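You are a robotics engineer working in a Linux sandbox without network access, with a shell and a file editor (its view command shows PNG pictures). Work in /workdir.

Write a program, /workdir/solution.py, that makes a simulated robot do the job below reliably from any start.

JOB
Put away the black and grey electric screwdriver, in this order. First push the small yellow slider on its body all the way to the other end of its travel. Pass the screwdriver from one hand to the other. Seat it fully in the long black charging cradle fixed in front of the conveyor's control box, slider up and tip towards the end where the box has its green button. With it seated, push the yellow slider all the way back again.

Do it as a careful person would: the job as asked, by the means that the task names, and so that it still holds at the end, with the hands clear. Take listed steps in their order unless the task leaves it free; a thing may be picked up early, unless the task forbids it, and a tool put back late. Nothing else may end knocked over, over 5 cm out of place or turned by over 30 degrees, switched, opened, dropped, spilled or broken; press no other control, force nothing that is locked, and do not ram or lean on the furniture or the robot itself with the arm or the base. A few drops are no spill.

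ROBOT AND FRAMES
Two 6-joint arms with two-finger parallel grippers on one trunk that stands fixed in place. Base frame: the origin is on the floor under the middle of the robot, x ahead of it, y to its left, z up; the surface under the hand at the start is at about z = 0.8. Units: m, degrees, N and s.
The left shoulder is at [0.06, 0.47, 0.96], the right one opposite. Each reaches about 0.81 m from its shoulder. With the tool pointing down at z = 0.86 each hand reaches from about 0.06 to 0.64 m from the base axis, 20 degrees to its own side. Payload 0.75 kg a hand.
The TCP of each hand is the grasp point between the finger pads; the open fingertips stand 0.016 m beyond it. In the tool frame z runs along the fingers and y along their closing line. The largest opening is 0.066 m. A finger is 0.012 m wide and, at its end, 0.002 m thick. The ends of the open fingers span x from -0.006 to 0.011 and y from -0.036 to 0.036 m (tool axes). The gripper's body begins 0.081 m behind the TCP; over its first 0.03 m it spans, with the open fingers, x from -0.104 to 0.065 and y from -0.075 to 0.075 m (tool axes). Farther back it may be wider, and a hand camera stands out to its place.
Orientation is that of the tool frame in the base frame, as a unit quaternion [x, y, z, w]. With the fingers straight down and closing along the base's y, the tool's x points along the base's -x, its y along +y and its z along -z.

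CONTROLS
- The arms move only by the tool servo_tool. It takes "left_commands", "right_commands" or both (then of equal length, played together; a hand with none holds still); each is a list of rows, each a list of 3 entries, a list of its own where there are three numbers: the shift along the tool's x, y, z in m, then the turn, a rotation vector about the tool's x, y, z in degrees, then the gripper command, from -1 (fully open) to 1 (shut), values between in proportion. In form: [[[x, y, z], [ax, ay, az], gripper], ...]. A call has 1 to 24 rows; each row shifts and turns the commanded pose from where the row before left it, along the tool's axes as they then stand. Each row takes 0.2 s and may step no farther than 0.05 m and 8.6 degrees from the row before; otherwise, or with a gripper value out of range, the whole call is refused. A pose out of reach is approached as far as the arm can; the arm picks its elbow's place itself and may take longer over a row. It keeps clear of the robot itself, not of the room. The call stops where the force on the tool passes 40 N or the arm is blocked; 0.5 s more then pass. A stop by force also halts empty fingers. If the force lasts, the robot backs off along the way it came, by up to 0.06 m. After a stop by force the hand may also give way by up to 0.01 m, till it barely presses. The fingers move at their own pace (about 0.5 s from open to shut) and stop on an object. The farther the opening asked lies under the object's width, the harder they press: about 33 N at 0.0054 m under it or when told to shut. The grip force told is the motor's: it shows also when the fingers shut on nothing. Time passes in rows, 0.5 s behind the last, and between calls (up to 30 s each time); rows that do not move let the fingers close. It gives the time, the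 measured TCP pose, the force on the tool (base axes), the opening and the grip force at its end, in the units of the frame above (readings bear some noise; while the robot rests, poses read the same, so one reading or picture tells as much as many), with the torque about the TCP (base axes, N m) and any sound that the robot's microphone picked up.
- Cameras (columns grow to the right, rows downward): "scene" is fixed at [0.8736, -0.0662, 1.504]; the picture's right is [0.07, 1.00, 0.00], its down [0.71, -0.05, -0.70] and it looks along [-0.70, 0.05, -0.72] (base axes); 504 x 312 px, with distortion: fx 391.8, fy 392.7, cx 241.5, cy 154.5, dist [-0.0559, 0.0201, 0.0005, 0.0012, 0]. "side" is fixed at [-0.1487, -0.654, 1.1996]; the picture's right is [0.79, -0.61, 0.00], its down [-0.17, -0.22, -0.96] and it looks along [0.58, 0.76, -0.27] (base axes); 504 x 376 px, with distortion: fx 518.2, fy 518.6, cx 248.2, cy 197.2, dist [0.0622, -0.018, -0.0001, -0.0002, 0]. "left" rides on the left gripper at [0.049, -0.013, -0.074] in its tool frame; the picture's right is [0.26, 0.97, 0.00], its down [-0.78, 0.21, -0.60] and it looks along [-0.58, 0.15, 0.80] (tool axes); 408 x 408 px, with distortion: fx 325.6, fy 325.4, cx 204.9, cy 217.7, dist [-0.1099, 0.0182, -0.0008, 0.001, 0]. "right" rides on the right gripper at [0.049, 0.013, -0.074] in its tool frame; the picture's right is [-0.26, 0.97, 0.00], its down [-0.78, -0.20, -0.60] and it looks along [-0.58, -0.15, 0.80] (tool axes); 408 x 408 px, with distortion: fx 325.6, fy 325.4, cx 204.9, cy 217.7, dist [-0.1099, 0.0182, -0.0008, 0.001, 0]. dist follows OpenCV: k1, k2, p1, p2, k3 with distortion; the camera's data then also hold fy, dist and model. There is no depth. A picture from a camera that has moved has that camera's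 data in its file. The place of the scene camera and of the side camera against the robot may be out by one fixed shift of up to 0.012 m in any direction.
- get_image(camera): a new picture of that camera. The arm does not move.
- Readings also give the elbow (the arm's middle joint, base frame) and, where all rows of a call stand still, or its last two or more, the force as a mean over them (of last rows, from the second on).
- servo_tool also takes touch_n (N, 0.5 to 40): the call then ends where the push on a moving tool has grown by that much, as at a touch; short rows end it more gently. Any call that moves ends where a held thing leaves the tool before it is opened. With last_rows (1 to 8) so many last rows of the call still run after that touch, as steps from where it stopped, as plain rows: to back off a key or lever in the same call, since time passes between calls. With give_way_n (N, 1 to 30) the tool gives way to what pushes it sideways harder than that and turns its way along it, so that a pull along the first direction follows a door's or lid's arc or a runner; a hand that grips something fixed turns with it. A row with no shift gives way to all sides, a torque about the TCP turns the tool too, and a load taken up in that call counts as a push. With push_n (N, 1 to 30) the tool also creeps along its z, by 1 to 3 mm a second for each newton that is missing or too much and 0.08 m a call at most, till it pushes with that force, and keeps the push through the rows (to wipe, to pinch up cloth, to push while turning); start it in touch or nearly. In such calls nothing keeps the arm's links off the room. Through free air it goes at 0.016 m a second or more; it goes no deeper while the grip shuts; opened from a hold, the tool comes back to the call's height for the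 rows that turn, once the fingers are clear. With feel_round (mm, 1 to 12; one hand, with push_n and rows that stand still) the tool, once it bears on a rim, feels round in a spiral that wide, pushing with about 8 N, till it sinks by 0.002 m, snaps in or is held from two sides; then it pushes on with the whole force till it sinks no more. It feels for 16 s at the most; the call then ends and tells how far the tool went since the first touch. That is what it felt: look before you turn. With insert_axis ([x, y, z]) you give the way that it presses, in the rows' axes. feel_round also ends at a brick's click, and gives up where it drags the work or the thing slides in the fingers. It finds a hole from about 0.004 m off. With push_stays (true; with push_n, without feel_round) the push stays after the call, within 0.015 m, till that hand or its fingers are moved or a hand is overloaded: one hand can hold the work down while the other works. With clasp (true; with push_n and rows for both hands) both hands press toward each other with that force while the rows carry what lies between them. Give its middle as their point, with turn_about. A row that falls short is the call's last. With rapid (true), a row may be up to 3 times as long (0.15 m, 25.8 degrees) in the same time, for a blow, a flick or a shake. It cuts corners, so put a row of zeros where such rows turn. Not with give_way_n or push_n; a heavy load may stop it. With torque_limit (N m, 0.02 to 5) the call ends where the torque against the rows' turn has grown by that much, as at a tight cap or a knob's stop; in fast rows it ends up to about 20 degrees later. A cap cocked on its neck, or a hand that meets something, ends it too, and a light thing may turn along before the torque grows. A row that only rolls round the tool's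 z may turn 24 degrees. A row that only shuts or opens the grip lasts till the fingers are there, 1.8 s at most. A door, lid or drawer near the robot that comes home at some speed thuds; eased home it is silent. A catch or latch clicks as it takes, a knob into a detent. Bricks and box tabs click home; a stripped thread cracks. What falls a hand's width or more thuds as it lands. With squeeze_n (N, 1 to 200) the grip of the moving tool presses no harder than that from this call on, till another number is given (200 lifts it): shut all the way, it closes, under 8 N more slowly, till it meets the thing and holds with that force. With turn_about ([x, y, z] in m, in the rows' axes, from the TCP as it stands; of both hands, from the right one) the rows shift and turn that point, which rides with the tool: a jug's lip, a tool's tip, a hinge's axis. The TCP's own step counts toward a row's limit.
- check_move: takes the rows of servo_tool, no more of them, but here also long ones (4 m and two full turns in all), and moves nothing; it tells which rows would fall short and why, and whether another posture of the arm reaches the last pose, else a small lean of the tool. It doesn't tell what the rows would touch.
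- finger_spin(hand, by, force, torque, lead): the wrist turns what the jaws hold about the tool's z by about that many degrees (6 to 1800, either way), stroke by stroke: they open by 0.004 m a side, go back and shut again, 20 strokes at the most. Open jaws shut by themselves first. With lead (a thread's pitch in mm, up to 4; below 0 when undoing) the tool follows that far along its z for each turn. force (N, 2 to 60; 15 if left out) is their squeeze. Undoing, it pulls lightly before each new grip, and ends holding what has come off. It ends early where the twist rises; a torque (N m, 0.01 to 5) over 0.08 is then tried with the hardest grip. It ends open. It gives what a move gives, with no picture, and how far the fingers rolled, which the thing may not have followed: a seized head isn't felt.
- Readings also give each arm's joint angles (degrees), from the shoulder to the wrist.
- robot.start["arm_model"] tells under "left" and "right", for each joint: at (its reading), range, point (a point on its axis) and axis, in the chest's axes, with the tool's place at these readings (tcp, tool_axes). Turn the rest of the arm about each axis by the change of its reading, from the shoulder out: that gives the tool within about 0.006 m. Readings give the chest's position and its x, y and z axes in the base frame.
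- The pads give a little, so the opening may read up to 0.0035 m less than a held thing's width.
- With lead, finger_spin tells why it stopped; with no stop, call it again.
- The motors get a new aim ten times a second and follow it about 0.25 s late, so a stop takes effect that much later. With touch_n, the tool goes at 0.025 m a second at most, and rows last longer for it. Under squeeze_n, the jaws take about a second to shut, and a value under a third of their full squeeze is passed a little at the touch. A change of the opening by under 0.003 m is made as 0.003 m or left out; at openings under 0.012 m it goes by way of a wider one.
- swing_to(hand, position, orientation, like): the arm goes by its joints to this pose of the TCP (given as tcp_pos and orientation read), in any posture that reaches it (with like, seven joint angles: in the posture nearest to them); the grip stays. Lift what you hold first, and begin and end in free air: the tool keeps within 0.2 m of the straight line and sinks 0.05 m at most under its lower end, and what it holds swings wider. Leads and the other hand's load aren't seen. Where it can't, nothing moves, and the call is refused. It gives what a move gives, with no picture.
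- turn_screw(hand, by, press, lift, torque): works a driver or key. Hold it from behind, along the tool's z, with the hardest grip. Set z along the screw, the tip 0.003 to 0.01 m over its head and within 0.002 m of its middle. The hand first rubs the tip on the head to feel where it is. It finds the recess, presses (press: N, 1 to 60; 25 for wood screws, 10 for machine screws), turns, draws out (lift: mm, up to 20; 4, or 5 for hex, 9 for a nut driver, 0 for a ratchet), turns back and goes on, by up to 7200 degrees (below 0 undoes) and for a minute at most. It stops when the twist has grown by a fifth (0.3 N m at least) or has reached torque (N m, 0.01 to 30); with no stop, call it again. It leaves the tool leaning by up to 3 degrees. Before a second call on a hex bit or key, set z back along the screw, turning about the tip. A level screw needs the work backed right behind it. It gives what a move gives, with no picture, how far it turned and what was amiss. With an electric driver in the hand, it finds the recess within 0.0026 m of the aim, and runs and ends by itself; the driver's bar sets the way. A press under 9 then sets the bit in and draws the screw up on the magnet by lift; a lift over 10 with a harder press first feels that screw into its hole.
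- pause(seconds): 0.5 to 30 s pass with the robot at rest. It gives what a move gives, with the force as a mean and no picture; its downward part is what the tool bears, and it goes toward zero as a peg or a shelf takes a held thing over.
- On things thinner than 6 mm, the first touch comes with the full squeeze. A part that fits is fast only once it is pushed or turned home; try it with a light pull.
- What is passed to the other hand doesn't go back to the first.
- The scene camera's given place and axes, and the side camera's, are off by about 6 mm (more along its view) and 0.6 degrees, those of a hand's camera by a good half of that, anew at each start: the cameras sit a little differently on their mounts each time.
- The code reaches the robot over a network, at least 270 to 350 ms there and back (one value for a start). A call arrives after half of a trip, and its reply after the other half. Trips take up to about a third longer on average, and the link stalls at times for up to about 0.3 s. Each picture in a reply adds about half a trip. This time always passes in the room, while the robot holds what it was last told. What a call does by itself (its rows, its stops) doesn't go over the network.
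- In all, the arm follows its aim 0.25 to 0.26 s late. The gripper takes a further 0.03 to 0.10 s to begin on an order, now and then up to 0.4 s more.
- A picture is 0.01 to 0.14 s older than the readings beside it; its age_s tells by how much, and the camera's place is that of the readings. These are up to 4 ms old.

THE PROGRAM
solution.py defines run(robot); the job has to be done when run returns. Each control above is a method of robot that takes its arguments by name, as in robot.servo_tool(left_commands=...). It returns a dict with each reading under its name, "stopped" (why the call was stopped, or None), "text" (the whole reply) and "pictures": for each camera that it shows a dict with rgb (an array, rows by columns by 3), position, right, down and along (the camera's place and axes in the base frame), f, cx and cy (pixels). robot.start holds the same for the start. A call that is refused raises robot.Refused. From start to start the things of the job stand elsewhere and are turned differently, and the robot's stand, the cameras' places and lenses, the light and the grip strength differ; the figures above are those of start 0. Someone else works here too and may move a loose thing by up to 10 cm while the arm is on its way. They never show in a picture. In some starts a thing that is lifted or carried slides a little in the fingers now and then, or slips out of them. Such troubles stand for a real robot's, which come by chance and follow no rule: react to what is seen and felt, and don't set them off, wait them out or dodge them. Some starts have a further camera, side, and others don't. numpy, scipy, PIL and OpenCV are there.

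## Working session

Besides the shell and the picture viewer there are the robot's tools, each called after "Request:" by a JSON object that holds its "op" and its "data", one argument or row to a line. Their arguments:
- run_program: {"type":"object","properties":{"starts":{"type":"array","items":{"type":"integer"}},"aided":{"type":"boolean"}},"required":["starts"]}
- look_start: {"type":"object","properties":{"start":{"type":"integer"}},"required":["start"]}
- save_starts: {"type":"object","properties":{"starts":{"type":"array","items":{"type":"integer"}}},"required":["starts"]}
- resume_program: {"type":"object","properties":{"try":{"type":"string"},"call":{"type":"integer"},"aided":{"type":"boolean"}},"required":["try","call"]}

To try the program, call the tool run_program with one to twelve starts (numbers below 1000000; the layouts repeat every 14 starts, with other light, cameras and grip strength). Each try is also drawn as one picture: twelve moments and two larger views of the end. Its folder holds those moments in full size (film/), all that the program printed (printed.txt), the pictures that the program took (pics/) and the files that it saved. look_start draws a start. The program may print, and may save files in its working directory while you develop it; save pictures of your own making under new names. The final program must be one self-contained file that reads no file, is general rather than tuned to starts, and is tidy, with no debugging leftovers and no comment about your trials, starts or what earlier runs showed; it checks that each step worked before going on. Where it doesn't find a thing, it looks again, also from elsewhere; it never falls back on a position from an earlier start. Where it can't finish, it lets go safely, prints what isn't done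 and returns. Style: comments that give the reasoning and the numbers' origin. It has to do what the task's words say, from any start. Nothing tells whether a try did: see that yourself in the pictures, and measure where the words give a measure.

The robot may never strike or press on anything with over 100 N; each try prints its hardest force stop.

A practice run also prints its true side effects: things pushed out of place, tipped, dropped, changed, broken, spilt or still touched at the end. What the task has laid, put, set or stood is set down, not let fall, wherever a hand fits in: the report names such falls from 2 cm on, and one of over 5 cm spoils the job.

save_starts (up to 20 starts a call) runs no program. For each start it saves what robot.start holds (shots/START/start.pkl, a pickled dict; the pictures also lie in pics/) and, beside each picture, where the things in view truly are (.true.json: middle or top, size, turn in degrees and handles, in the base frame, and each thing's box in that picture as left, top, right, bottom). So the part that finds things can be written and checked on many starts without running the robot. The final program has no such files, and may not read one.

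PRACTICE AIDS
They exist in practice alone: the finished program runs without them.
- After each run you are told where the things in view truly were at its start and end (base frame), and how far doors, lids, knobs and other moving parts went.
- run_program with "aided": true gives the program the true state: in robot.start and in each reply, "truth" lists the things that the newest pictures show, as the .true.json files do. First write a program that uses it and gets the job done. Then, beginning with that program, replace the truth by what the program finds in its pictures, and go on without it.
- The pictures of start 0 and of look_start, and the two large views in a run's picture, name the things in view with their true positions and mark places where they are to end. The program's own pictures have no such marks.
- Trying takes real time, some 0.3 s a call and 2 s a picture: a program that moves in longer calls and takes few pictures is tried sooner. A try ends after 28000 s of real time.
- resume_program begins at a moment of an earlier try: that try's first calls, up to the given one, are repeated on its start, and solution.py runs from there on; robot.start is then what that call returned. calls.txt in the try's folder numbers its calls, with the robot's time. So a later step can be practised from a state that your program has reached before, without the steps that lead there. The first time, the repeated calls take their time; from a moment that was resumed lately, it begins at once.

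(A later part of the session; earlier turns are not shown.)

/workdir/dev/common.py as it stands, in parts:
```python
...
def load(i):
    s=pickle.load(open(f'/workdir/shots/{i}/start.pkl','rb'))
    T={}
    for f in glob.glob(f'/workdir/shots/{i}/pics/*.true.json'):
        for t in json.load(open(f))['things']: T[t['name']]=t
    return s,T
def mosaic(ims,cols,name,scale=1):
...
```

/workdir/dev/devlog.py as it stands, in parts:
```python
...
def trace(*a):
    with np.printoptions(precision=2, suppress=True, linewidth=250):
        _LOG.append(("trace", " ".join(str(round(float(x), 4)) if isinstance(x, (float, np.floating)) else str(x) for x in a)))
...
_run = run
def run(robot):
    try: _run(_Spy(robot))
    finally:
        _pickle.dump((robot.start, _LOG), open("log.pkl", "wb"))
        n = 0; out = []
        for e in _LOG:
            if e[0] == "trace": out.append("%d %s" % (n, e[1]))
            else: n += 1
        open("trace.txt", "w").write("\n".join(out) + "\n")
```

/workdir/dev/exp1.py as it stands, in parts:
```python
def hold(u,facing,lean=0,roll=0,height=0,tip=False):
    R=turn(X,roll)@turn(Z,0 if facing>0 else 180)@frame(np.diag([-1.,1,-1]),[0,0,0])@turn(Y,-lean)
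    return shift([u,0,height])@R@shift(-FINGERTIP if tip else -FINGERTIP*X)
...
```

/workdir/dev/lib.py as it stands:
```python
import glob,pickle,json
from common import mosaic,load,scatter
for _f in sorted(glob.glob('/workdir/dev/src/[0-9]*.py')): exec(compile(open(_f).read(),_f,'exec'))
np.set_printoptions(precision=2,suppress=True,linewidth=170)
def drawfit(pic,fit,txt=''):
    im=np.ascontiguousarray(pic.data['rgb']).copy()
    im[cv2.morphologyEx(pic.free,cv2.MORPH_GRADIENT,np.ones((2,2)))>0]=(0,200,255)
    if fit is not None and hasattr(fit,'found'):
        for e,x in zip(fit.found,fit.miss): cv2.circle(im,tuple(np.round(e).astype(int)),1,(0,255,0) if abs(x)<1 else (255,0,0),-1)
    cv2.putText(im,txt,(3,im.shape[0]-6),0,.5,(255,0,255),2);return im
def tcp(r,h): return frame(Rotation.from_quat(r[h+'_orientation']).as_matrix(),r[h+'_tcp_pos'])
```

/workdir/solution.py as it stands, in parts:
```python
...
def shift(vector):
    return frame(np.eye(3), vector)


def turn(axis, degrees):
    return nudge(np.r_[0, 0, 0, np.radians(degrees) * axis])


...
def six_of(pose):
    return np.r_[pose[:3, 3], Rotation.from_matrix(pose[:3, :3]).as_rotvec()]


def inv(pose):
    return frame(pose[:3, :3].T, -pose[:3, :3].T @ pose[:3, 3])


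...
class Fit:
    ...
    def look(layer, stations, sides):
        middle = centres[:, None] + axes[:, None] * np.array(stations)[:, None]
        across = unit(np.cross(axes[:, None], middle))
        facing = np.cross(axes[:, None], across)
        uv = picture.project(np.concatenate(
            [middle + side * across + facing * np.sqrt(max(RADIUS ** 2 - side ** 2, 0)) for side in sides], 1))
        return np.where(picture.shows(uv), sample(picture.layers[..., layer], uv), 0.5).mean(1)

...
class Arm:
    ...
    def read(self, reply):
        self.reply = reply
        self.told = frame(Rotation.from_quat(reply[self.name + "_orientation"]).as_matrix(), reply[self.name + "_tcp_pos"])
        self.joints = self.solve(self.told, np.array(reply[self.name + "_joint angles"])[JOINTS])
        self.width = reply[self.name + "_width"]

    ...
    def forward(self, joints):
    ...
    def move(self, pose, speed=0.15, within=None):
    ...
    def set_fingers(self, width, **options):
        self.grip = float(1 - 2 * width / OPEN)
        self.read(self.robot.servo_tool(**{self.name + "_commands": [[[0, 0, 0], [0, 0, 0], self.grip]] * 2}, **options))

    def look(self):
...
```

View /workdir/view/a.png

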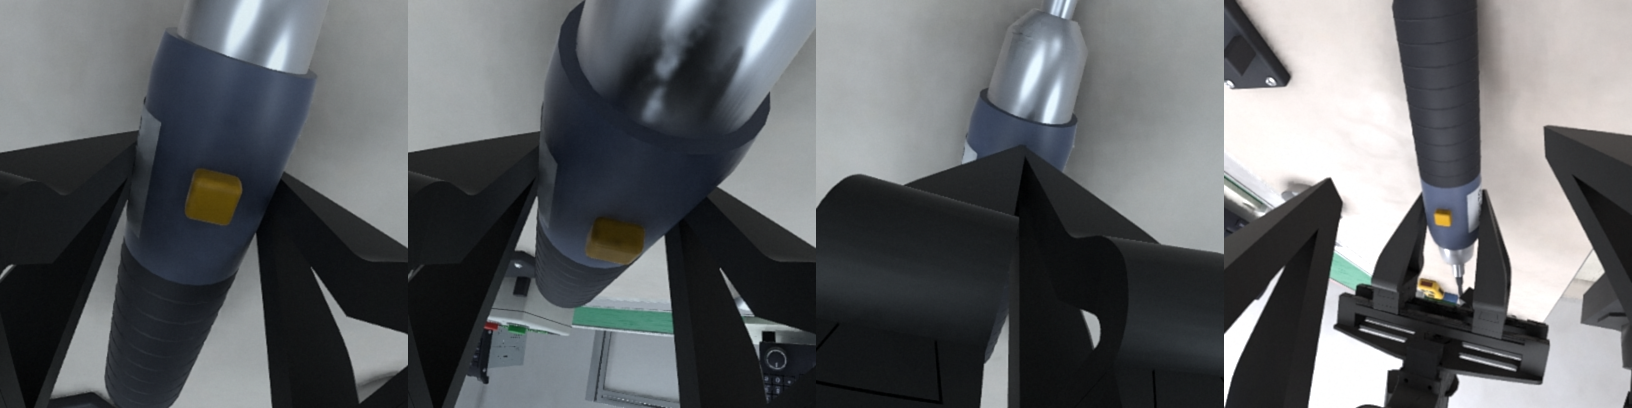

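```bash
cd /workdir/dev; python3 - <<'E'
s=open('exp1.py').read()
s=s[:s.index('def run')]+'''
def run(robot):
    L=Arm(robot,'left');R=Arm(robot,'right')
    H=shift([0.36,0,0.90])@turn(Z,90)
    L.set_fingers(0.04);R.set_fingers(0.04)
    def rows(a,poses):
        out=[];last=a.forward(a.joints+a.lead)[0]
        for p in poses:
            s=six_of(inv(last)@p);out.append([s[:3].tolist(),np.degrees(s[3:]).tolist(),a.grip]);last=p
        return out
    for fl,fr in((-1,1),(1,1),(1,-1),(-1,-1)):
        L.move(H@hold(0.15,fl,0,0,0.03));R.move(H@hold(-0.15,fr,0,0,0.03))
        for ll,lr in((20,20),(30,30),(35,15),(35,25),(40,20)):
            for rl,rr in((0,0),(0,-20),(20,-20)):
                U=np.arange(0.06,0.004,-0.0025)
                t=robot.check_move(left_commands=rows(L,[H@hold(u,fl,-fl*ll,rl,0.006) for u in U]),right_commands=rows(R,[H@hold(-u,fr,fr*lr,rr,0.006) for u in U]))['text']
                trace('PROBE',fl,fr,ll,lr,rl,rr,t.replace('\\n',' // '))
    L.move(H@hold(0.15,-1,0,0,0.03));R.move(H@hold(-0.15,1,0,0,0.03))
    L.move(H@hold(0.06,-1,30,0,0.006));R.move(H@hold(-0.06,1,30,0,0.006))
    robot.get_image(camera='scene');robot.get_image(camera='side');R.look()
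'''
open('exp3.py','w').write(s)
E
cat src/[1-3]*.py exp3.py devlog.py > ../solution.py
```

```text
(no output)
```

Request:
{"op": "run_program", "data": {
  "starts": [0],
  "aided": true
}}

```text
start 0: the program ran to its end; ended at 82 s after 81 calls; force stops 0; side effects: none; picture: runs/006_start0/film.png
truly, at the start (base frame, m): screwdriver direction slider middle [0.316, 0.063, 0.841], slid to 0.0 (shut 0.0, open 0.009); electric screwdriver middle [0.353, 0.069, 0.819], turned 10.0 degrees; charging cradle top [0.517, -0.15, 0.812], turned -90.0 degrees; screwdriver chuck middle [0.255, 0.052, 0.819], slid to -0.0 (shut 0.0, open 0.003); screwdriver bit middle [0.23, 0.048, 0.819], turned to -0.0 degrees (shut 0.0, open 360.0); green start button middle [0.588, -0.148, 0.866], slid to -0.0 (shut 0.0, open 0.004); red stop button middle [0.588, -0.195, 0.866], slid to -0.0 (shut 0.0, open 0.004); belt direction switch middle [0.588, -0.247, 0.87], turned to 45.0 degrees (shut -45.0, open 45.0); belt speed dial middle [0.588, -0.302, 0.87], turned to 0.0 degrees (shut -135.0, open 135.0); steel screw dish middle [0.605, 0.136, 0.809], turned -90.0 degrees; main switch middle [0.642, -0.29, 0.87], turned to 90.0 degrees (shut 0.0, open 90.0); emergency stop button middle [0.615, -0.363, 0.884], slid to 0.0 (shut 0.0, open 0.006)
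truly, at the end (base frame, m): screwdriver direction slider middle [0.316, 0.063, 0.841], slid to 0.0 (shut 0.0, open 0.009); electric screwdriver middle [0.353, 0.069, 0.819], turned 10.0 degrees; charging cradle top [0.517, -0.15, 0.812], turned -90.0 degrees; screwdriver chuck middle [0.255, 0.052, 0.819], slid to -0.0 (shut 0.0, open 0.003); screwdriver bit middle [0.23, 0.048, 0.819], turned to -0.0 degrees (shut 0.0, open 360.0); green start button middle [0.588, -0.148, 0.866], slid to -0.0 (shut 0.0, open 0.004); red stop button middle [0.588, -0.195, 0.866], slid to -0.0 (shut 0.0, open 0.004); steel screw dish middle [0.605, 0.136, 0.809], turned -90.0 degrees; pan head screw middle [0.62, 0.122, 0.807], turned 168.0 degrees; pan head screw middle [0.626, 0.131, 0.807], turned 111.0 degrees; belt direction switch middle [0.588, -0.247, 0.87], turned to 45.0 degrees (shut -45.0, open 45.0); belt speed dial middle [0.588, -0.302, 0.87], turned to 0.0 degrees (shut -135.0, open 135.0); main switch middle [0.642, -0.29, 0.87], turned to 90.0 degrees (shut 0.0, open 90.0); emergency stop button middle [0.615, -0.363, 0.884], slid to 0.0 (shut 0.0, open 0.006); small white edge block middle [0.761, 0.227, 0.809], turned -90.0 degrees
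truly, parts that move: screwdriver direction slider slides from 0 (shut) to 9 (open) mm: 0 at the start, 0 to 0 on the way, 0 at the end; screwdriver chuck slides from 0 (shut) to 3 (open) mm: -0 at the start, -0 to -0 on the way, -0 at the end; screwdriver bit turns from 0 (shut) to 360 (open) degrees: -0 at the start, -0 to -0 on the way, -0 at the end; green start button slides from 0 (shut) to 4 (open) mm: -0 at the start, -0 to -0 on the way, -0 at the end; red stop button slides from 0 (shut) to 4 (open) mm: -0 at the start, -0 to -0 on the way, -0 at the end; belt direction switch turns from -45 (shut) to 45 (open) degrees: 45 at the start, 45 to 45 on the way, 45 at the end; belt speed dial turns from -135 (shut) to 135 (open) degrees: 0 at the start, 0 to 0 on the way, 0 at the end; main switch turns from 0 (shut) to 90 (open) degrees: 90 at the start, 90 to 90 on the way, 90 at the end
```

```bash
cd /workdir; grep PROBE runs/006*/trace.txt | head -1 | cut -c1-700;  grep PROBE runs/006*/trace.txt | python3 -c "
import sys,re
for l in sys.stdin:
    m=re.search(r'rows? (\d+)',l);w=re.search(r'\(rows? [^:]*: ([^;]*)',l)
    print(' '.join(l.split()[2:8]),'->',125-5*int(m.group(1)) if m else 'ok',w.group(1)[:12] if w else '',end=' | ')
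"; cd dev; python3 -c "
from lib import *
s,L=pickle.load(open('../runs/006_start0/log.pkl','rb'));C=[e for e in L if e[0]=='get_image']
I=[list(c[2]['pictures'].values())[0]['rgb'] for c in C]
mosaic([cv2.resize(((I[0][20:220,90:410]/255.)**.6*255).astype(np.uint8),None,fx=2,fy=2,interpolation=cv2.INTER_CUBIC),I[2]],2,'a.png')
"
```

```text
5 PROBE -1 1 20 20 0 0 every row is in reach
-1 1 20 20 0 0 -> ok  | -1 1 20 20 0 -20 -> ok  | -1 1 20 20 20 -20 -> ok  | -1 1 30 30 0 0 -> ok  | -1 1 30 30 0 -20 -> ok  | -1 1 30 30 20 -20 -> ok  | -1 1 35 15 0 0 -> ok  | -1 1 35 15 0 -20 -> ok  | -1 1 35 15 20 -20 -> ok  | -1 1 35 25 0 0 -> ok  | -1 1 35 25 0 -20 -> ok  | -1 1 35 25 20 -20 -> ok  | -1 1 40 20 0 0 -> ok  | -1 1 40 20 0 -20 -> ok  | -1 1 40 20 20 -20 -> ok  | 1 1 20 20 0 0 -> ok  | 1 1 20 20 0 -20 -> ok  | 1 1 20 20 20 -20 -> ok  | 1 1 30 30 0 0 -> ok  | 1 1 30 30 0 -20 -> ok  | 1 1 30 30 20 -20 -> ok  | 1 1 35 15 0 0 -> ok  | 1 1 35 15 0 -20 -> ok  | 1 1 35 15 20 -20 -> ok  | 1 1 35 25 0 0 -> ok  | 1 1 35 25 0 -20 -> ok  | 1 1 35 25 20 -20 -> ok  | 1 1 40 20 0 0 -> ok  | 1 1 40 20 0 -20 -> ok  | 1 1 40 20 20 -20 -> ok  | 1 -1 20 20 0 0 -> ok  | 1 -1 20 20 0 -20 -> ok  | 1 -1 20 20 20 -20 -> ok  | 1 -1 30 30 0 0 -> ok  | 1 -1 30 30 0 -20 -> ok  | 1 -1 30 30 20 -20 -> ok  | 1 -1 35 15 0 0 -> ok  | 1 -1 35 15 0 -20 -> ok  | 1 -1 35 15 20 -20 -> ok  | 1 -1 35 25 0 0 -> ok  | 1 -1 35 25 0 -20 -> ok  | 1 -1 35 25 20 -20 -> ok  | 1 -1 40 20 0 0 -> ok  | 1 -1 40 20 0 -20 -> ok  | 1 -1 40 20 20 -20 -> ok  | -1 -1 20 20 0 0 -> ok  | -1 -1 20 20 0 -20 -> ok  | -1 -1 20 20 20 -20 -> ok  | -1 -1 30 30 0 0 -> ok  | -1 -1 30 30 0 -20 -> ok  | -1 -1 30 30 20 -20 -> ok  | -1 -1 35 15 0 0 -> ok  | -1 -1 35 15 0 -20 -> ok  | -1 -1 35 15 20 -20 -> ok  | -1 -1 35 25 0 0 -> ok  | -1 -1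 35 25 0 -20 -> ok  | -1 -1 35 25 20 -20 -> ok  | -1 -1 40 20 0 0 -> ok  | -1 -1 40 20 0 -20 -> ok  | -1 -1 40 20 20 -20 -> ok  | 
```

View /workdir/view/a.png

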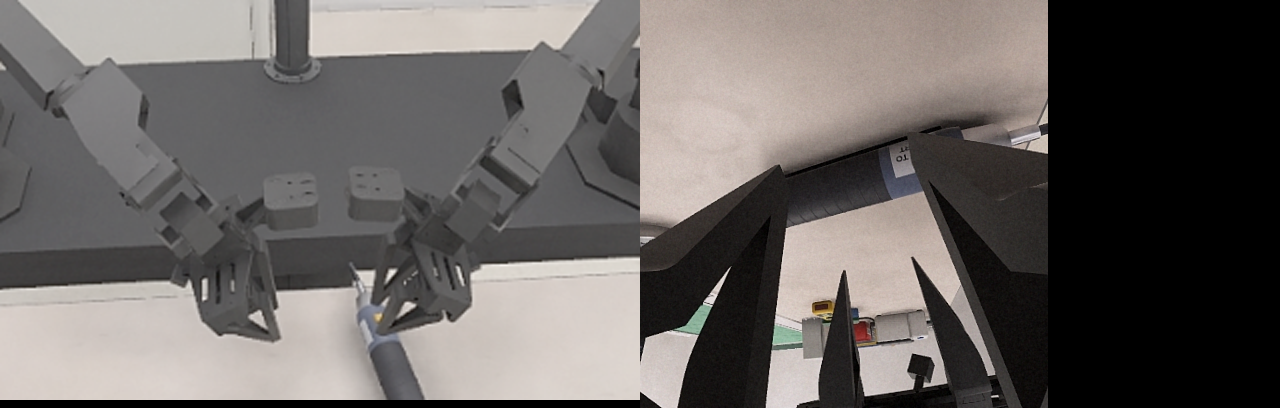

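```bash
cd /workdir; ls; ls dev dev/src runs; wc -l dev/src/* dev/*.py
```

```text
dev
pics
runs
shots
solution.py
start0
view
dev:
ba1.py
common.py
devlog.py
exp1.py
exp2.py
exp3.py
fing.py
geo1.py
geo2.py
kin.py
lib.py
src
t1.py
t2.py

dev/src:
1_base.py
2_vision.py
3_arm.py

runs:
002_start0
003_start11
003_start2
003_start3
004_start3
005_start3
006_start0
   93 dev/src/1_base.py
  385 dev/src/2_vision.py
  145 dev/src/3_arm.py
   60 dev/ba1.py
   40 dev/common.py
   33 dev/devlog.py
   42 dev/exp1.py
   25 dev/exp2.py
   30 dev/exp3.py
   46 dev/fing.py
   68 dev/geo1.py
   43 dev/geo2.py
   24 dev/kin.py
   11 dev/lib.py
   22 dev/t1.py
   24 dev/t2.py
 1091 total
```

```bash
cd /workdir/dev; cat src/1_base.py src/2_vision.py
```

```text
"""Put the electric screwdriver away in its charging cradle."""
import cv2
import numpy as np
from scipy.ndimage import gaussian_filter1d
from scipy.spatial.transform import Rotation

X, Y, Z = np.eye(3)
TABLE = 0.8
RADIUS = 0.019
REAR, SEAM, SHOULDER, NOSE, TIP = -0.092, 0.006, 0.064, 0.092, 0.143
SLIDER_FRONT, TRAVEL = 0.037, 0.009
SLIDER_HALF, SLIDER_TOP = 0.0047, 0.0243
OPEN = 0.066
FINGERTIP = np.array([0.003, 0.0, 0.016])


class Trouble(Exception):
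    """A step could not be done."""


# ---------------------------------------------------------------- geometry

def norm(v):
    return np.linalg.norm(v, axis=-1)


def unit(v):
    return v / np.maximum(np.linalg.norm(v, axis=-1, keepdims=True), 1e-12)


def ramp(value, zero, one):
    """A soft threshold: 0 at `zero`, 1 at `one`."""
    return np.clip((value - zero) / (one - zero), 0, 1)


def frame(rotation, place):
    pose = np.eye(4)
    pose[:3, :3], pose[:3, 3] = rotation, place
    return pose


def shift(vector):
    return frame(np.eye(3), vector)


def turn(axis, degrees):
    return nudge(np.r_[0, 0, 0, np.radians(degrees) * axis])


def nudge(six):
    """The pose made of a shift (m) and a rotation vector (rad)."""
    return frame(cv2.Rodrigues(np.array(six[3:6], float))[0], six[:3])


def six_of(pose):
    return np.r_[pose[:3, 3], Rotation.from_matrix(pose[:3, :3]).as_rotvec()]


def inv(pose):
    return frame(pose[:3, :3].T, -pose[:3, :3].T @ pose[:3, 3])


def at(pose, points):
    return np.asarray(points) @ pose[:3, :3].T + pose[:3, 3]


def square(axes):
    """The rotation nearest to three rounded axes."""
    u, _, v = np.linalg.svd(np.column_stack(axes))
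    return u @ v


def heading(vector):
    return np.degrees(np.arctan2(vector[1], vector[0]))


def wrap(degrees):
    return (degrees + 180) % 360 - 180


def box(xs, ys, zs):
    return np.array([[x, y, z] for x in xs for y in ys for z in zs])


def rings(*stations):
    """Points round the x axis at each (x, radius)."""
    angle = np.linspace(0, 2 * np.pi, 48, endpoint=False)
    return np.vstack([np.column_stack([x + 0 * angle, r * np.sin(angle), r * np.cos(angle)]) for x, r in stations])


def jacobian(function, x):
    here = function(x)
    return here, np.column_stack([(function(x + step) - here) / 1e-6 for step in np.eye(len(x)) * 1e-6])


# ---------------------------------------------------------------- pictures

GREY, WARM, BLUE, DARK, HOUSING = range(5)


class Picture:
    def __init__(self, data, gain=None):
        self.data = data
        self.pose = frame(square([data["right"], data["down"], data["along"]]), data["position"])
        self.focal = np.array([data["f"], data.get("fy", data["f"])])
        self.centre = np.array([data["cx"], data["cy"]])
        self.dist = np.array(data.get("dist", np.zeros(5)), float)
        rgb = cv2.GaussianBlur(np.asarray(data["rgb"], np.float32), (0, 0), 0.7)
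        self.free = np.ones(rgb.shape[:2], np.uint8)
        self.gain = self.white_balance(rgb) if gain is None else gain
        self.rgb = rgb * self.gain
        r, g, b = cv2.split(self.rgb)
        grey = (r + g + b) / 3
        warm = cv2.GaussianBlur(r - b, (0, 0), 0.7)
        housing = ramp(-warm, 0.06, 0.12) * ramp(-warm / (grey + 0.02), 0.12, 0.22)
        dark = ramp(grey, 0.55, 0.38) * (1 - housing)
        self.layers = np.dstack([grey, warm, b - 0.3 * r, dark, housing]).astype(np.float32)

    def white_balance(self, rgb):
        uv = self.project(at(inv(self.pose), box(np.arange(0.28, 0.5, 0.01), np.arange(-0.3, 0.5, 0.01), [TABLE])))
        colours = sample(rgb, uv[self.shows(uv)])
        if len(colours) < 30 or np.percentile(colours.mean(1), 85) < 110:
            colours = rgb[::8, ::8].reshape(-1, 3)
        light = colours[colours.mean(1) >= 0.85 * np.percentile(colours.mean(1), 90)]
        return (np.array([1.04, 1.0, 0.96]) / np.median(light, 0)).astype(np.float32)

    def project(self, points):
        xy = points[..., :2] / np.maximum(points[..., 2:], 1e-3)
        x, y = xy[..., 0], xy[..., 1]
        k1, k2, p1, p2, k3 = self.dist
        r2 = np.minimum(x * x + y * y, 1.5)
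        radial = 1 + r2 * (k1 + r2 * (k2 + r2 * k3))
        bent = np.stack([x * radial + 2 * p1 * x * y + p2 * (r2 + 2 * x * x),
                         y * radial + 2 * p2 * x * y + p1 * (r2 + 2 * y * y)], -1)
        return bent * self.focal + self.centre

    def ray(self, uv):
        xy = (np.asarray(uv, float) - self.centre) / self.focal
        return unit(np.r_[cv2.undistortPoints(xy.reshape(1, 1, 2), np.eye(3), self.dist).ravel(), 1])

    def on_level(self, uv, height):
        way = self.pose[:3, :3] @ self.ray(uv)
        return self.pose[:3, 3] + way * (height - self.pose[2, 3]) / min(way[2], -0.02)

    def shows(self, uv):
        size = np.array(self.free.shape[::-1])
        inside = ((uv > 3) & (uv < size - 4)).all(-1)
        cell = np.clip(np.rint(uv), 0, size - 1).astype(int)
        return inside & (self.free[cell[..., 1], cell[..., 0]] > 0)

    def cover(self, solids, margin):
        mask = np.zeros_like(self.free)
        for solid in solids:
            uv = self.project(outline(solid, np.eye(4), 0.03)[0])
            if len(uv) > 2:
                cv2.fillPoly(mask, [np.rint(np.clip(uv, -5000, 5000)).astype(np.int32)], 1)
        return cv2.dilate(mask, cv2.getStructuringElement(cv2.MORPH_ELLIPSE, (2 * margin + 1,) * 2))


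def sample(image, uv):
    u = np.clip(uv[..., 0], 0, image.shape[1] - 1.001)
    v = np.clip(uv[..., 1], 0, image.shape[0] - 1.001)
    col, row = u.astype(int), v.astype(int)
    u, v = (u - col, v - row) if image.ndim == 2 else ((u - col)[..., None], (v - row)[..., None])
    return ((image[row, col] * (1 - u) + image[row, col + 1] * u) * (1 - v)
            + (image[row + 1, col] * (1 - u) + image[row + 1, col + 1] * u) * v)


def blobs(mask, least):
    _, _, stats, centres = cv2.connectedComponentsWithStats(mask.astype(np.uint8))
    return [(centre, stat[4]) for centre, stat in zip(centres[1:], stats[1:]) if stat[4] >= least]


def outline(solid, pose, step=0.012):
    seen = at(pose, solid)
    ahead = seen[:, 2] > 0.012
    if ahead.sum() < 3:
        return np.zeros((0, 3)), np.zeros((0, 3))
    solid, seen = solid[ahead], seen[ahead]
    flat = (seen[:, :2] / seen[:, 2:]).astype(np.float32)
    hull = cv2.convexHull(flat, returnPoints=False)[:, 0]
    hull = np.r_[hull, hull[0]]
    length = np.r_[0, np.cumsum(norm(np.diff(flat[hull], axis=0).astype(float)))]
    marks = np.arange(0, length[-1] - 1e-9, step)
    side = np.searchsorted(length, marks, "right") - 1
    a, b = hull[side], hull[side + 1]
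    part = (marks - length[side]) / (length[side + 1] - length[side])
    part = part / seen[b, 2] / (part / seen[b, 2] + (1 - part) / seen[a, 2])
    return solid[a] + (solid[b] - solid[a]) * part[:, None], unit(solid[b] - solid[a])


def find_edges(picture, pose, points, tangents, cues, reach):
    uv = picture.project(at(pose, points))
    normal = unit(picture.project(at(pose, points + 1e-4 * tangents)) - uv)[:, ::-1] * [1, -1]
    steps = np.arange(-reach - 2, reach + 2.1, 0.5)
    line = uv[:, None] + normal[:, None] * steps[:, None]
    along = (normal[:, ::-1] * [1, -1])[:, None]
    values = sum(sample(picture.layers, line + k * along) for k in (-1.3, 0, 1.3)) / 3
    slope = 2 * gaussian_filter1d(values, 2, axis=1, order=1)
    rise = np.max([weight * slope[..., layer] for layer, weight in cues], 0)
    crest = (rise >= np.roll(rise, 1, 1)) & (rise >= np.roll(rise, -1, 1)) & picture.shows(line)
    best = (rise * crest * (1 - 0.3 * np.abs(steps) / reach))[:, 3:-3].argmax(1) + 3
    before, peak, after = (rise[np.arange(len(uv)), best + k] for k in (-1, 0, 1))
    offset = steps[best] + 0.25 * (before - after) / np.minimum(before - 2 * peak + after, -1e-9)
    shown = picture.shows(uv)
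    good = shown & (peak > 0.014) & (peak >= np.maximum(before, after))
    return points[good], (uv + normal * offset[:, None])[good], normal[good], shown.sum()


class Fit:
    def __init__(self, picture, guess, spread, match, reaches):
        x = np.zeros(6)
        prior = np.diag(np.asarray(spread, float) ** -2)
        self.pose, self.support, self.count, self.weight = guess, 0.0, 0, prior
        for reach in reaches:
            groups = match(guess @ nudge(x), reach)
            points, found, normal = (np.vstack([group[k] for group in groups]) for k in range(3))
            if len(points) < 12:
                return

            def misses(six):
                return ((picture.project(at(guess @ nudge(six), points)) - found) * normal).sum(1)

            for _ in range(5):
                miss, slope = jacobian(misses, x)
                trust = 1 / (1 + (4 * miss / reach) ** 2) / max(1, reach / 4) ** 2
                weight = slope.T @ (slope * trust[:, None])
                x -= np.linalg.solve(weight + prior, slope.T @ (trust * miss) + prior @ x)
        self.pose = guess @ nudge(x)
        self.weight = weight
        self.found, self.miss = found, misses(x)
        self.count = int((np.abs(self.miss) < 1.0).sum())
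        self.support = self.count / sum(group[3] for group in groups)


# ---------------------------------------------------------------- the fingers

def finger_solids(width):
    corners = np.array([[-0.0015, -0.0003, 0.016], [0.008, -0.0003, 0.016], [0.008, 0.0022, 0.016],
                        [0.0205, 0.024, -0.04], [-0.0206, 0.024, -0.04], [-0.031, 0.0075, -0.07],
                        [0.0, 0.036, -0.07]])
    return [(corners + Y * width / 2) * [1, side, 1] for side in (-1, 1)]


def finger_edges(width):
    edges = [([0.007, -0.00025, 0.016], [-0.0015, -0.00025, 0.016], 7),
             ([-0.0015, -0.00025, 0.016], [-0.01376, 0.003, -0.02], 14),
             ([0.01248, 0.00988, -0.004], [0.0081, 0.00213, 0.016], 12)]
    points, tangents = [], []
    for side in (-1, 1):
        for start, end, count in edges:
            start, end = (np.array([start, end]) + Y * width / 2) * [1, side, 1]
            points += [start + (end - start) * part for part in np.linspace(0.15, 0.85, count)]
            tangents += [unit(start - end) * side] * count
    return np.array(points), np.array(tangents)


def fit_mount(picture, mount, width):
    points, tangents = finger_edges(width)
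    tool = inv(mount)
    normal = unit(picture.project(at(tool, points + 1e-4 * tangents)) - picture.project(at(tool, points)))
    normal = normal[:, ::-1] * [1, -1]
    across = np.arange(-0.009, 0.0091, 0.00075)
    tries = box(across, across, [-0.008, -0.004, 0, 0.004, 0.008])
    uv = picture.project(at(tool, points) + tries[:, None])
    level = np.log(picture.layers[..., GREY] + 0.05)
    score = np.minimum(sample(level, uv + 3 * normal) - sample(level, uv - 3 * normal), 0.6).sum(1)
    return Fit(picture, shift(tries[score.argmax()]) @ tool, [0.004] * 3 + [0.006] * 3,
               lambda pose, reach: [find_edges(picture, pose, points, tangents, [(GREY, 0.5)], reach)], (8, 4, 3))


# ---------------------------------------------------------------- the screwdriver

HANDLE = rings((REAR, 0.0173), (-0.0865, RADIUS), (SEAM, RADIUS))
BARREL = rings((SEAM, 0.0188), (0.0545, 0.0188), (SHOULDER, 0.0172))
WHOLE = np.vstack([HANDLE, BARREL, rings((0.085, 0.014), (TIP, 0.003))])
SLIDER = box([-SLIDER_HALF, SLIDER_HALF], [-SLIDER_HALF, SLIDER_HALF], [0.0186, SLIDER_TOP])


def driver_likeness(picture, centres, axes):
    def look(layer, stations, sides):
        middle = centres[:, None] + axes[:, None] * np.array(stations)[:, None]
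        across = unit(np.cross(axes[:, None], middle))
        facing = np.cross(axes[:, None], across)
        uv = picture.project(np.concatenate(
            [middle + side * across + facing * np.sqrt(max(RADIUS ** 2 - side ** 2, 0)) for side in sides], 1))
        return np.where(picture.shows(uv), sample(picture.layers[..., layer], uv), 0.5).mean(1)

    grip, barrel = [-0.085, -0.065, -0.045, -0.025, -0.012, -0.002], [0.012, 0.02, 0.046, 0.058]
    within, beside = [-0.014, 0, 0.014], [-0.025, 0.025]
    return (2 * look(DARK, grip, within) + 3 * look(HOUSING, barrel, within) - look(DARK, grip + barrel, beside)
            - look(HOUSING, barrel, beside) - look(HOUSING, [0.074, 0.082], within)
            - 0.5 * look(DARK, [0.074, 0.082], [0])) / 5


def spot_driver(picture, floor=TABLE):
    best = (0.0, None)
    to_camera = inv(picture.pose)
    mask = cv2.morphologyEx(((picture.layers[..., HOUSING] > 0.5) & (picture.free > 0)).astype(np.uint8),
                            cv2.MORPH_CLOSE, np.ones((5, 5)))
    for uv, area in blobs(mask, 12):
        seed = picture.on_level(uv, floor + RADIUS)
        seen = at(to_camera, seed)
        if not (0.12 < seed[0] < 0.72 and abs(seed[1]) < 0.62 and 2e-4 < area * (seen[2] / picture.focal[0]) ** 2 < 8e-3):
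            continue
        yaw, along, across = box(np.radians(np.arange(0, 360, 5)), np.arange(0.015, 0.056, 0.008), [-0.006, 0, 0.006]).T
        axes = np.column_stack([np.cos(yaw), np.sin(yaw), 0 * yaw]) @ to_camera[:3, :3].T
        for deeper in (0, -0.02, 0.02):
            centres = (seen + deeper * unit(seen) - axes * along[:, None]
                       + np.cross(to_camera[:3, 2], axes) * across[:, None])
            score = driver_likeness(picture, centres, axes)
            k = score.argmax()
            if score[k] > best[0]:
                best = (score[k], shift(at(picture.pose, centres[k])) @ turn(Z, np.degrees(yaw[k])))
    return best


def match_driver(picture, pose, reach):
    rough = reach > 6
    points, tangents = outline(HANDLE, pose)
    keep = points[:, 0] < SEAM - 0.002
    groups = [find_edges(picture, pose, points[keep], tangents[keep], [(DARK, -0.2)] if rough else [(GREY, 0.5)], reach)]
    points, tangents = outline(BARREL, pose)
    keep = (points[:, 0] > SEAM + 0.002) & (points[:, 0] < SHOULDER - 0.002)
    groups.append(find_edges(picture, pose, points[keep], tangents[keep],
                             [(HOUSING, -0.2)] if rough else [(GREY, 0.5), (WARM, 1)], reach))
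    eye = inv(pose)[:3, 3]
    for station, radius, cues in ((SEAM, RADIUS, [(HOUSING, 0.2)] if rough else [(BLUE, 0.7)]),
                                  (SHOULDER, 0.0172, [(HOUSING, -0.2)] if rough else [(WARM, 1)])):
        points = rings((station, radius))
        outward = unit(points * [0, 1, 1])
        keep = (outward * unit(eye - points)).sum(1) > 0.2
        groups.append(find_edges(picture, pose, points[keep], np.cross(X, outward[keep]), cues, reach))
    return groups


def fit_slider(picture, pose):
    yellow = picture.layers[..., WARM] * (picture.rgb[..., 1] > 0.5 * picture.rgb[..., 0])
    near = picture.cover([at(pose, rings((0.02, 0.027), (0.045, 0.027)))], 1) > 0
    peak = (yellow * near).max()
    if peak < 0.35:
        return None
    uv, area = max(blobs(near & (yellow > 0.4 * peak), 1), key=lambda blob: blob[1])

    def shape(x):
        corners = picture.project(at(pose @ nudge([x[0], 0, 0, x[1], 0, 0]), SLIDER))
        moments = cv2.moments(cv2.convexHull(corners.astype(np.float32)))
        return np.array([moments["m10"], moments["m01"]]) / moments["m00"] - uv, moments["m00"]

    eye = inv(pose)[:3, 3]
    x = np.array([SLIDER_FRONT - TRAVEL / 2, np.arctan2(-eye[1], eye[2])])
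    for _ in range(10):
        miss = shape(x)[0]
        slope = np.column_stack([(shape(x + step)[0] - miss) / norm(step) for step in np.diag([3e-4, 0.015])])
        x -= np.clip(np.linalg.lstsq(slope, miss, rcond=None)[0], [-0.005, -0.3], [0.005, 0.3])
    miss, expected = shape(x)
    if norm(miss) > 1.5 or not 0.7 < area / expected < 1.35:
        return None
    return x[0], np.degrees(x[1]), area / expected


def fit_driver(picture, guess, spread=(0.015, 0.015, 0.015, 0.001, 0.08, 0.1)):
    way = unit(at(guess, 0.02 * X))
    across = unit(np.cross(guess[:3, 0], way))
    along, aside, swung = box(np.arange(-0.016, 0.0161, 0.004), np.arange(-0.015, 0.0151, 0.003),
                              np.arange(-0.15, 0.151, 0.05)).T
    axes = unit(guess[:3, 0] + swung[:, None] * across)
    centres = guess[:3, 3] + along[:, None] * guess[:3, 0] + aside[:, None] * across
    k = (driver_likeness(picture, centres, axes) - np.hypot(along, aside) - 0.1 * np.abs(swung)).argmax()
    guess = frame(cv2.Rodrigues(np.cross(guess[:3, 0], axes[k]))[0] @ guess[:3, :3], centres[k])
    fit = Fit(picture, guess, spread, lambda pose, reach: match_driver(picture, pose, reach), (16, 12, 8, 5, 3, 3))
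    fit.likeness = driver_likeness(picture, fit.pose[None, :3, 3], fit.pose[None, :3, 0])[0]
    slider = fit_slider(picture, fit.pose)
    fit.slider = None
    fit.area = 0
    if slider:
        fit.slider, roll, fit.area = slider
        fit.pose = fit.pose @ turn(X, roll)
        both = np.kron(np.eye(2), turn(X, roll)[:3, :3])
        fit.weight = both.T @ fit.weight @ both
    return fit


# ---------------------------------------------------------------- the cradle

PLATE_ENDS, PLATE_SIDE, PLATE_HEIGHT = np.array([-0.1244, 0.0744]), 0.0297, 0.012
PLATE = np.vstack([box(PLATE_ENDS, [-PLATE_SIDE, PLATE_SIDE], [-0.0099, -0.0017]),
                   box([-0.1226, 0.0726], [-0.0279, 0.0279], [-PLATE_HEIGHT, 0])])
POSTS = [box([x - 0.008, x + 0.008], [0.0205 * side, 0.029 * side], [0, 0.02])
         for x in (-0.0745, 0.035) for side in (-1, 1)]
END_WALL = box([-0.108, -0.102], [-0.021, 0.021], [0, 0.026])
SCREWS = box([-0.1161, 0.0658], [-0.0217, 0.0217], [0.001])
CONTACTS = box([-0.0649], [-0.007, 0.007], [0.0004])


def cradle_likeness(picture, centres, axes, up):
    sideways = np.cross(up, axes)

    def dark(points):
        uv = picture.project(centres[:, None] + axes[:, None] * points[:, :1] + sideways[:, None] * points[:, 1:2]
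                             + up * points[:, 2:])
        return np.where(picture.shows(uv), sample(ramp(picture.layers[..., GREY], 0.55, 0.4), uv), 0.5).mean(1)

    length = np.linspace(PLATE_ENDS[0] + 0.005, PLATE_ENDS[1] - 0.005, 10)
    ends = np.array(PLATE_ENDS)
    return (0.7 * (dark(box(length, [-0.024, 0, 0.024], [0])) - dark(box(length, [-0.039, 0.039], [-0.006])))
            + 0.3 * (dark(box(ends + [0.005, -0.005], [-0.01, 0.01], [0]))
                     - dark(box(ends - [0.01, -0.01], [-0.02, 0, 0.02], [-0.006]))))


def spot_cradle(picture):
    r, g, b = cv2.split(picture.rgb)
    to_camera = inv(picture.pose)

    def buttons(mask):
        places = []
        for uv, area in blobs(cv2.morphologyEx(mask.astype(np.uint8), cv2.MORPH_OPEN, np.ones((3, 3))), 15):
            place = picture.on_level(uv, TABLE + 0.067)
            if 1.5e-4 < area * (at(to_camera, place)[2] / picture.focal[0]) ** 2 < 1e-3:
                places.append(place)
        return places

    best = (0.0, None)
    for green in buttons((g > 1.6 * r) & (g > 1.3 * b) & (g > 0.35)):
        for red in buttons((r > 1.8 * g) & (r > 1.8 * b) & (r > 0.45)):
            if not 0.035 < norm(green - red) < 0.06:
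                continue
            way = unit(green - red)
            front = np.cross(Z, way) * np.sign(np.cross(Z, way) @ -green)
            along, out, swung = box(np.arange(-0.04, 0.041, 0.004), np.arange(0.047, 0.1, 0.004),
                                    np.radians(np.arange(-8, 8.1, 2))).T
            centres = green - 0.055 * Z + along[:, None] * way + out[:, None] * front
            axes = unit(way + swung[:, None] * front)
            score = cradle_likeness(picture, at(to_camera, centres), axes @ to_camera[:3, :3].T, to_camera[:3, 2])
            k = score.argmax()
            if score[k] > best[0]:
                best = (score[k], shift(centres[k]) @ turn(Z, heading(axes[k])))
    return best


def find_dots(picture, pose, points, layer, size, reach):
    used, found = [], []
    uvs = picture.project(at(pose, points))
    shown = picture.shows(uvs)
    for point, uv in zip(points[shown], uvs[shown]):
        sigma = max(0.8, 0.25 * size * picture.focal[0] / at(pose, point)[2])
        half = int(reach + 4 * sigma + 2)
        patch = cv2.getRectSubPix(picture.layers[..., layer].copy(), (2 * half + 1,) * 2, tuple(map(float, uv)))
        disc = cv2.getStructuringElement(cv2.MORPH_ELLIPSE, (2 * int(2.5 * sigma + 1) + 1,) * 2)
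        patch = cv2.GaussianBlur(cv2.morphologyEx(patch, cv2.MORPH_TOPHAT, disc), (0, 0), sigma)
        inner = patch[half - reach:half + reach + 1, half - reach:half + reach + 1]
        row, col = np.array(np.unravel_index(inner.argmax(), inner.shape)) + half - reach
        near = patch[row - 1:row + 2, col - 1:col + 2]
        if near[1, 1] > 0.06 and near[1, 1] == near.max():
            fine = [0.5 * (a - c) / min(a - 2 * b + c, -1e-9) for a, b, c in (near[1], near[:, 1])]
            used.append(point)
            found.append(uv + [col - half, row - half] + fine)
    return (np.repeat(np.reshape(used, (-1, 3)), 6, 0), np.repeat(np.reshape(found, (-1, 2)), 6, 0),
            np.tile(np.eye(2), (3 * len(used), 1)), 6 * shown.sum())


def match_cradle(picture, pose, reach):
    free = picture.free
    picture.free = free & (1 - picture.cover([at(pose, solid) for solid in POSTS + [END_WALL]], 3))
    points, tangents = outline(PLATE, pose, 0.02)
    straight = ((np.abs(points[:, 1]) < PLATE_SIDE - 0.006)
                | ((np.abs(points[:, :1] - PLATE_ENDS).min(1) > 0.006)
                   & ((points[:, 1] < 0) | (np.abs(points[:, 0] + 0.02) > 0.025))))
    groups = [find_edges(picture, pose, points[straight], tangents[straight], [(GREY, 0.5)], reach)]
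    if reach < 10:
        groups += [find_dots(picture, pose, SCREWS, GREY, 0.006, reach),
                   find_dots(picture, pose, CONTACTS, WARM, 0.004, reach)]
    picture.free = free
    return groups


def fit_cradle(picture, guess, spread=(0.015, 0.015, 0.015, 0.06, 0.06, 0.08), reaches=(14, 10, 6, 4, 3, 3)):
    return Fit(picture, guess, spread, lambda pose, reach: match_cradle(picture, pose, reach), reaches)
```

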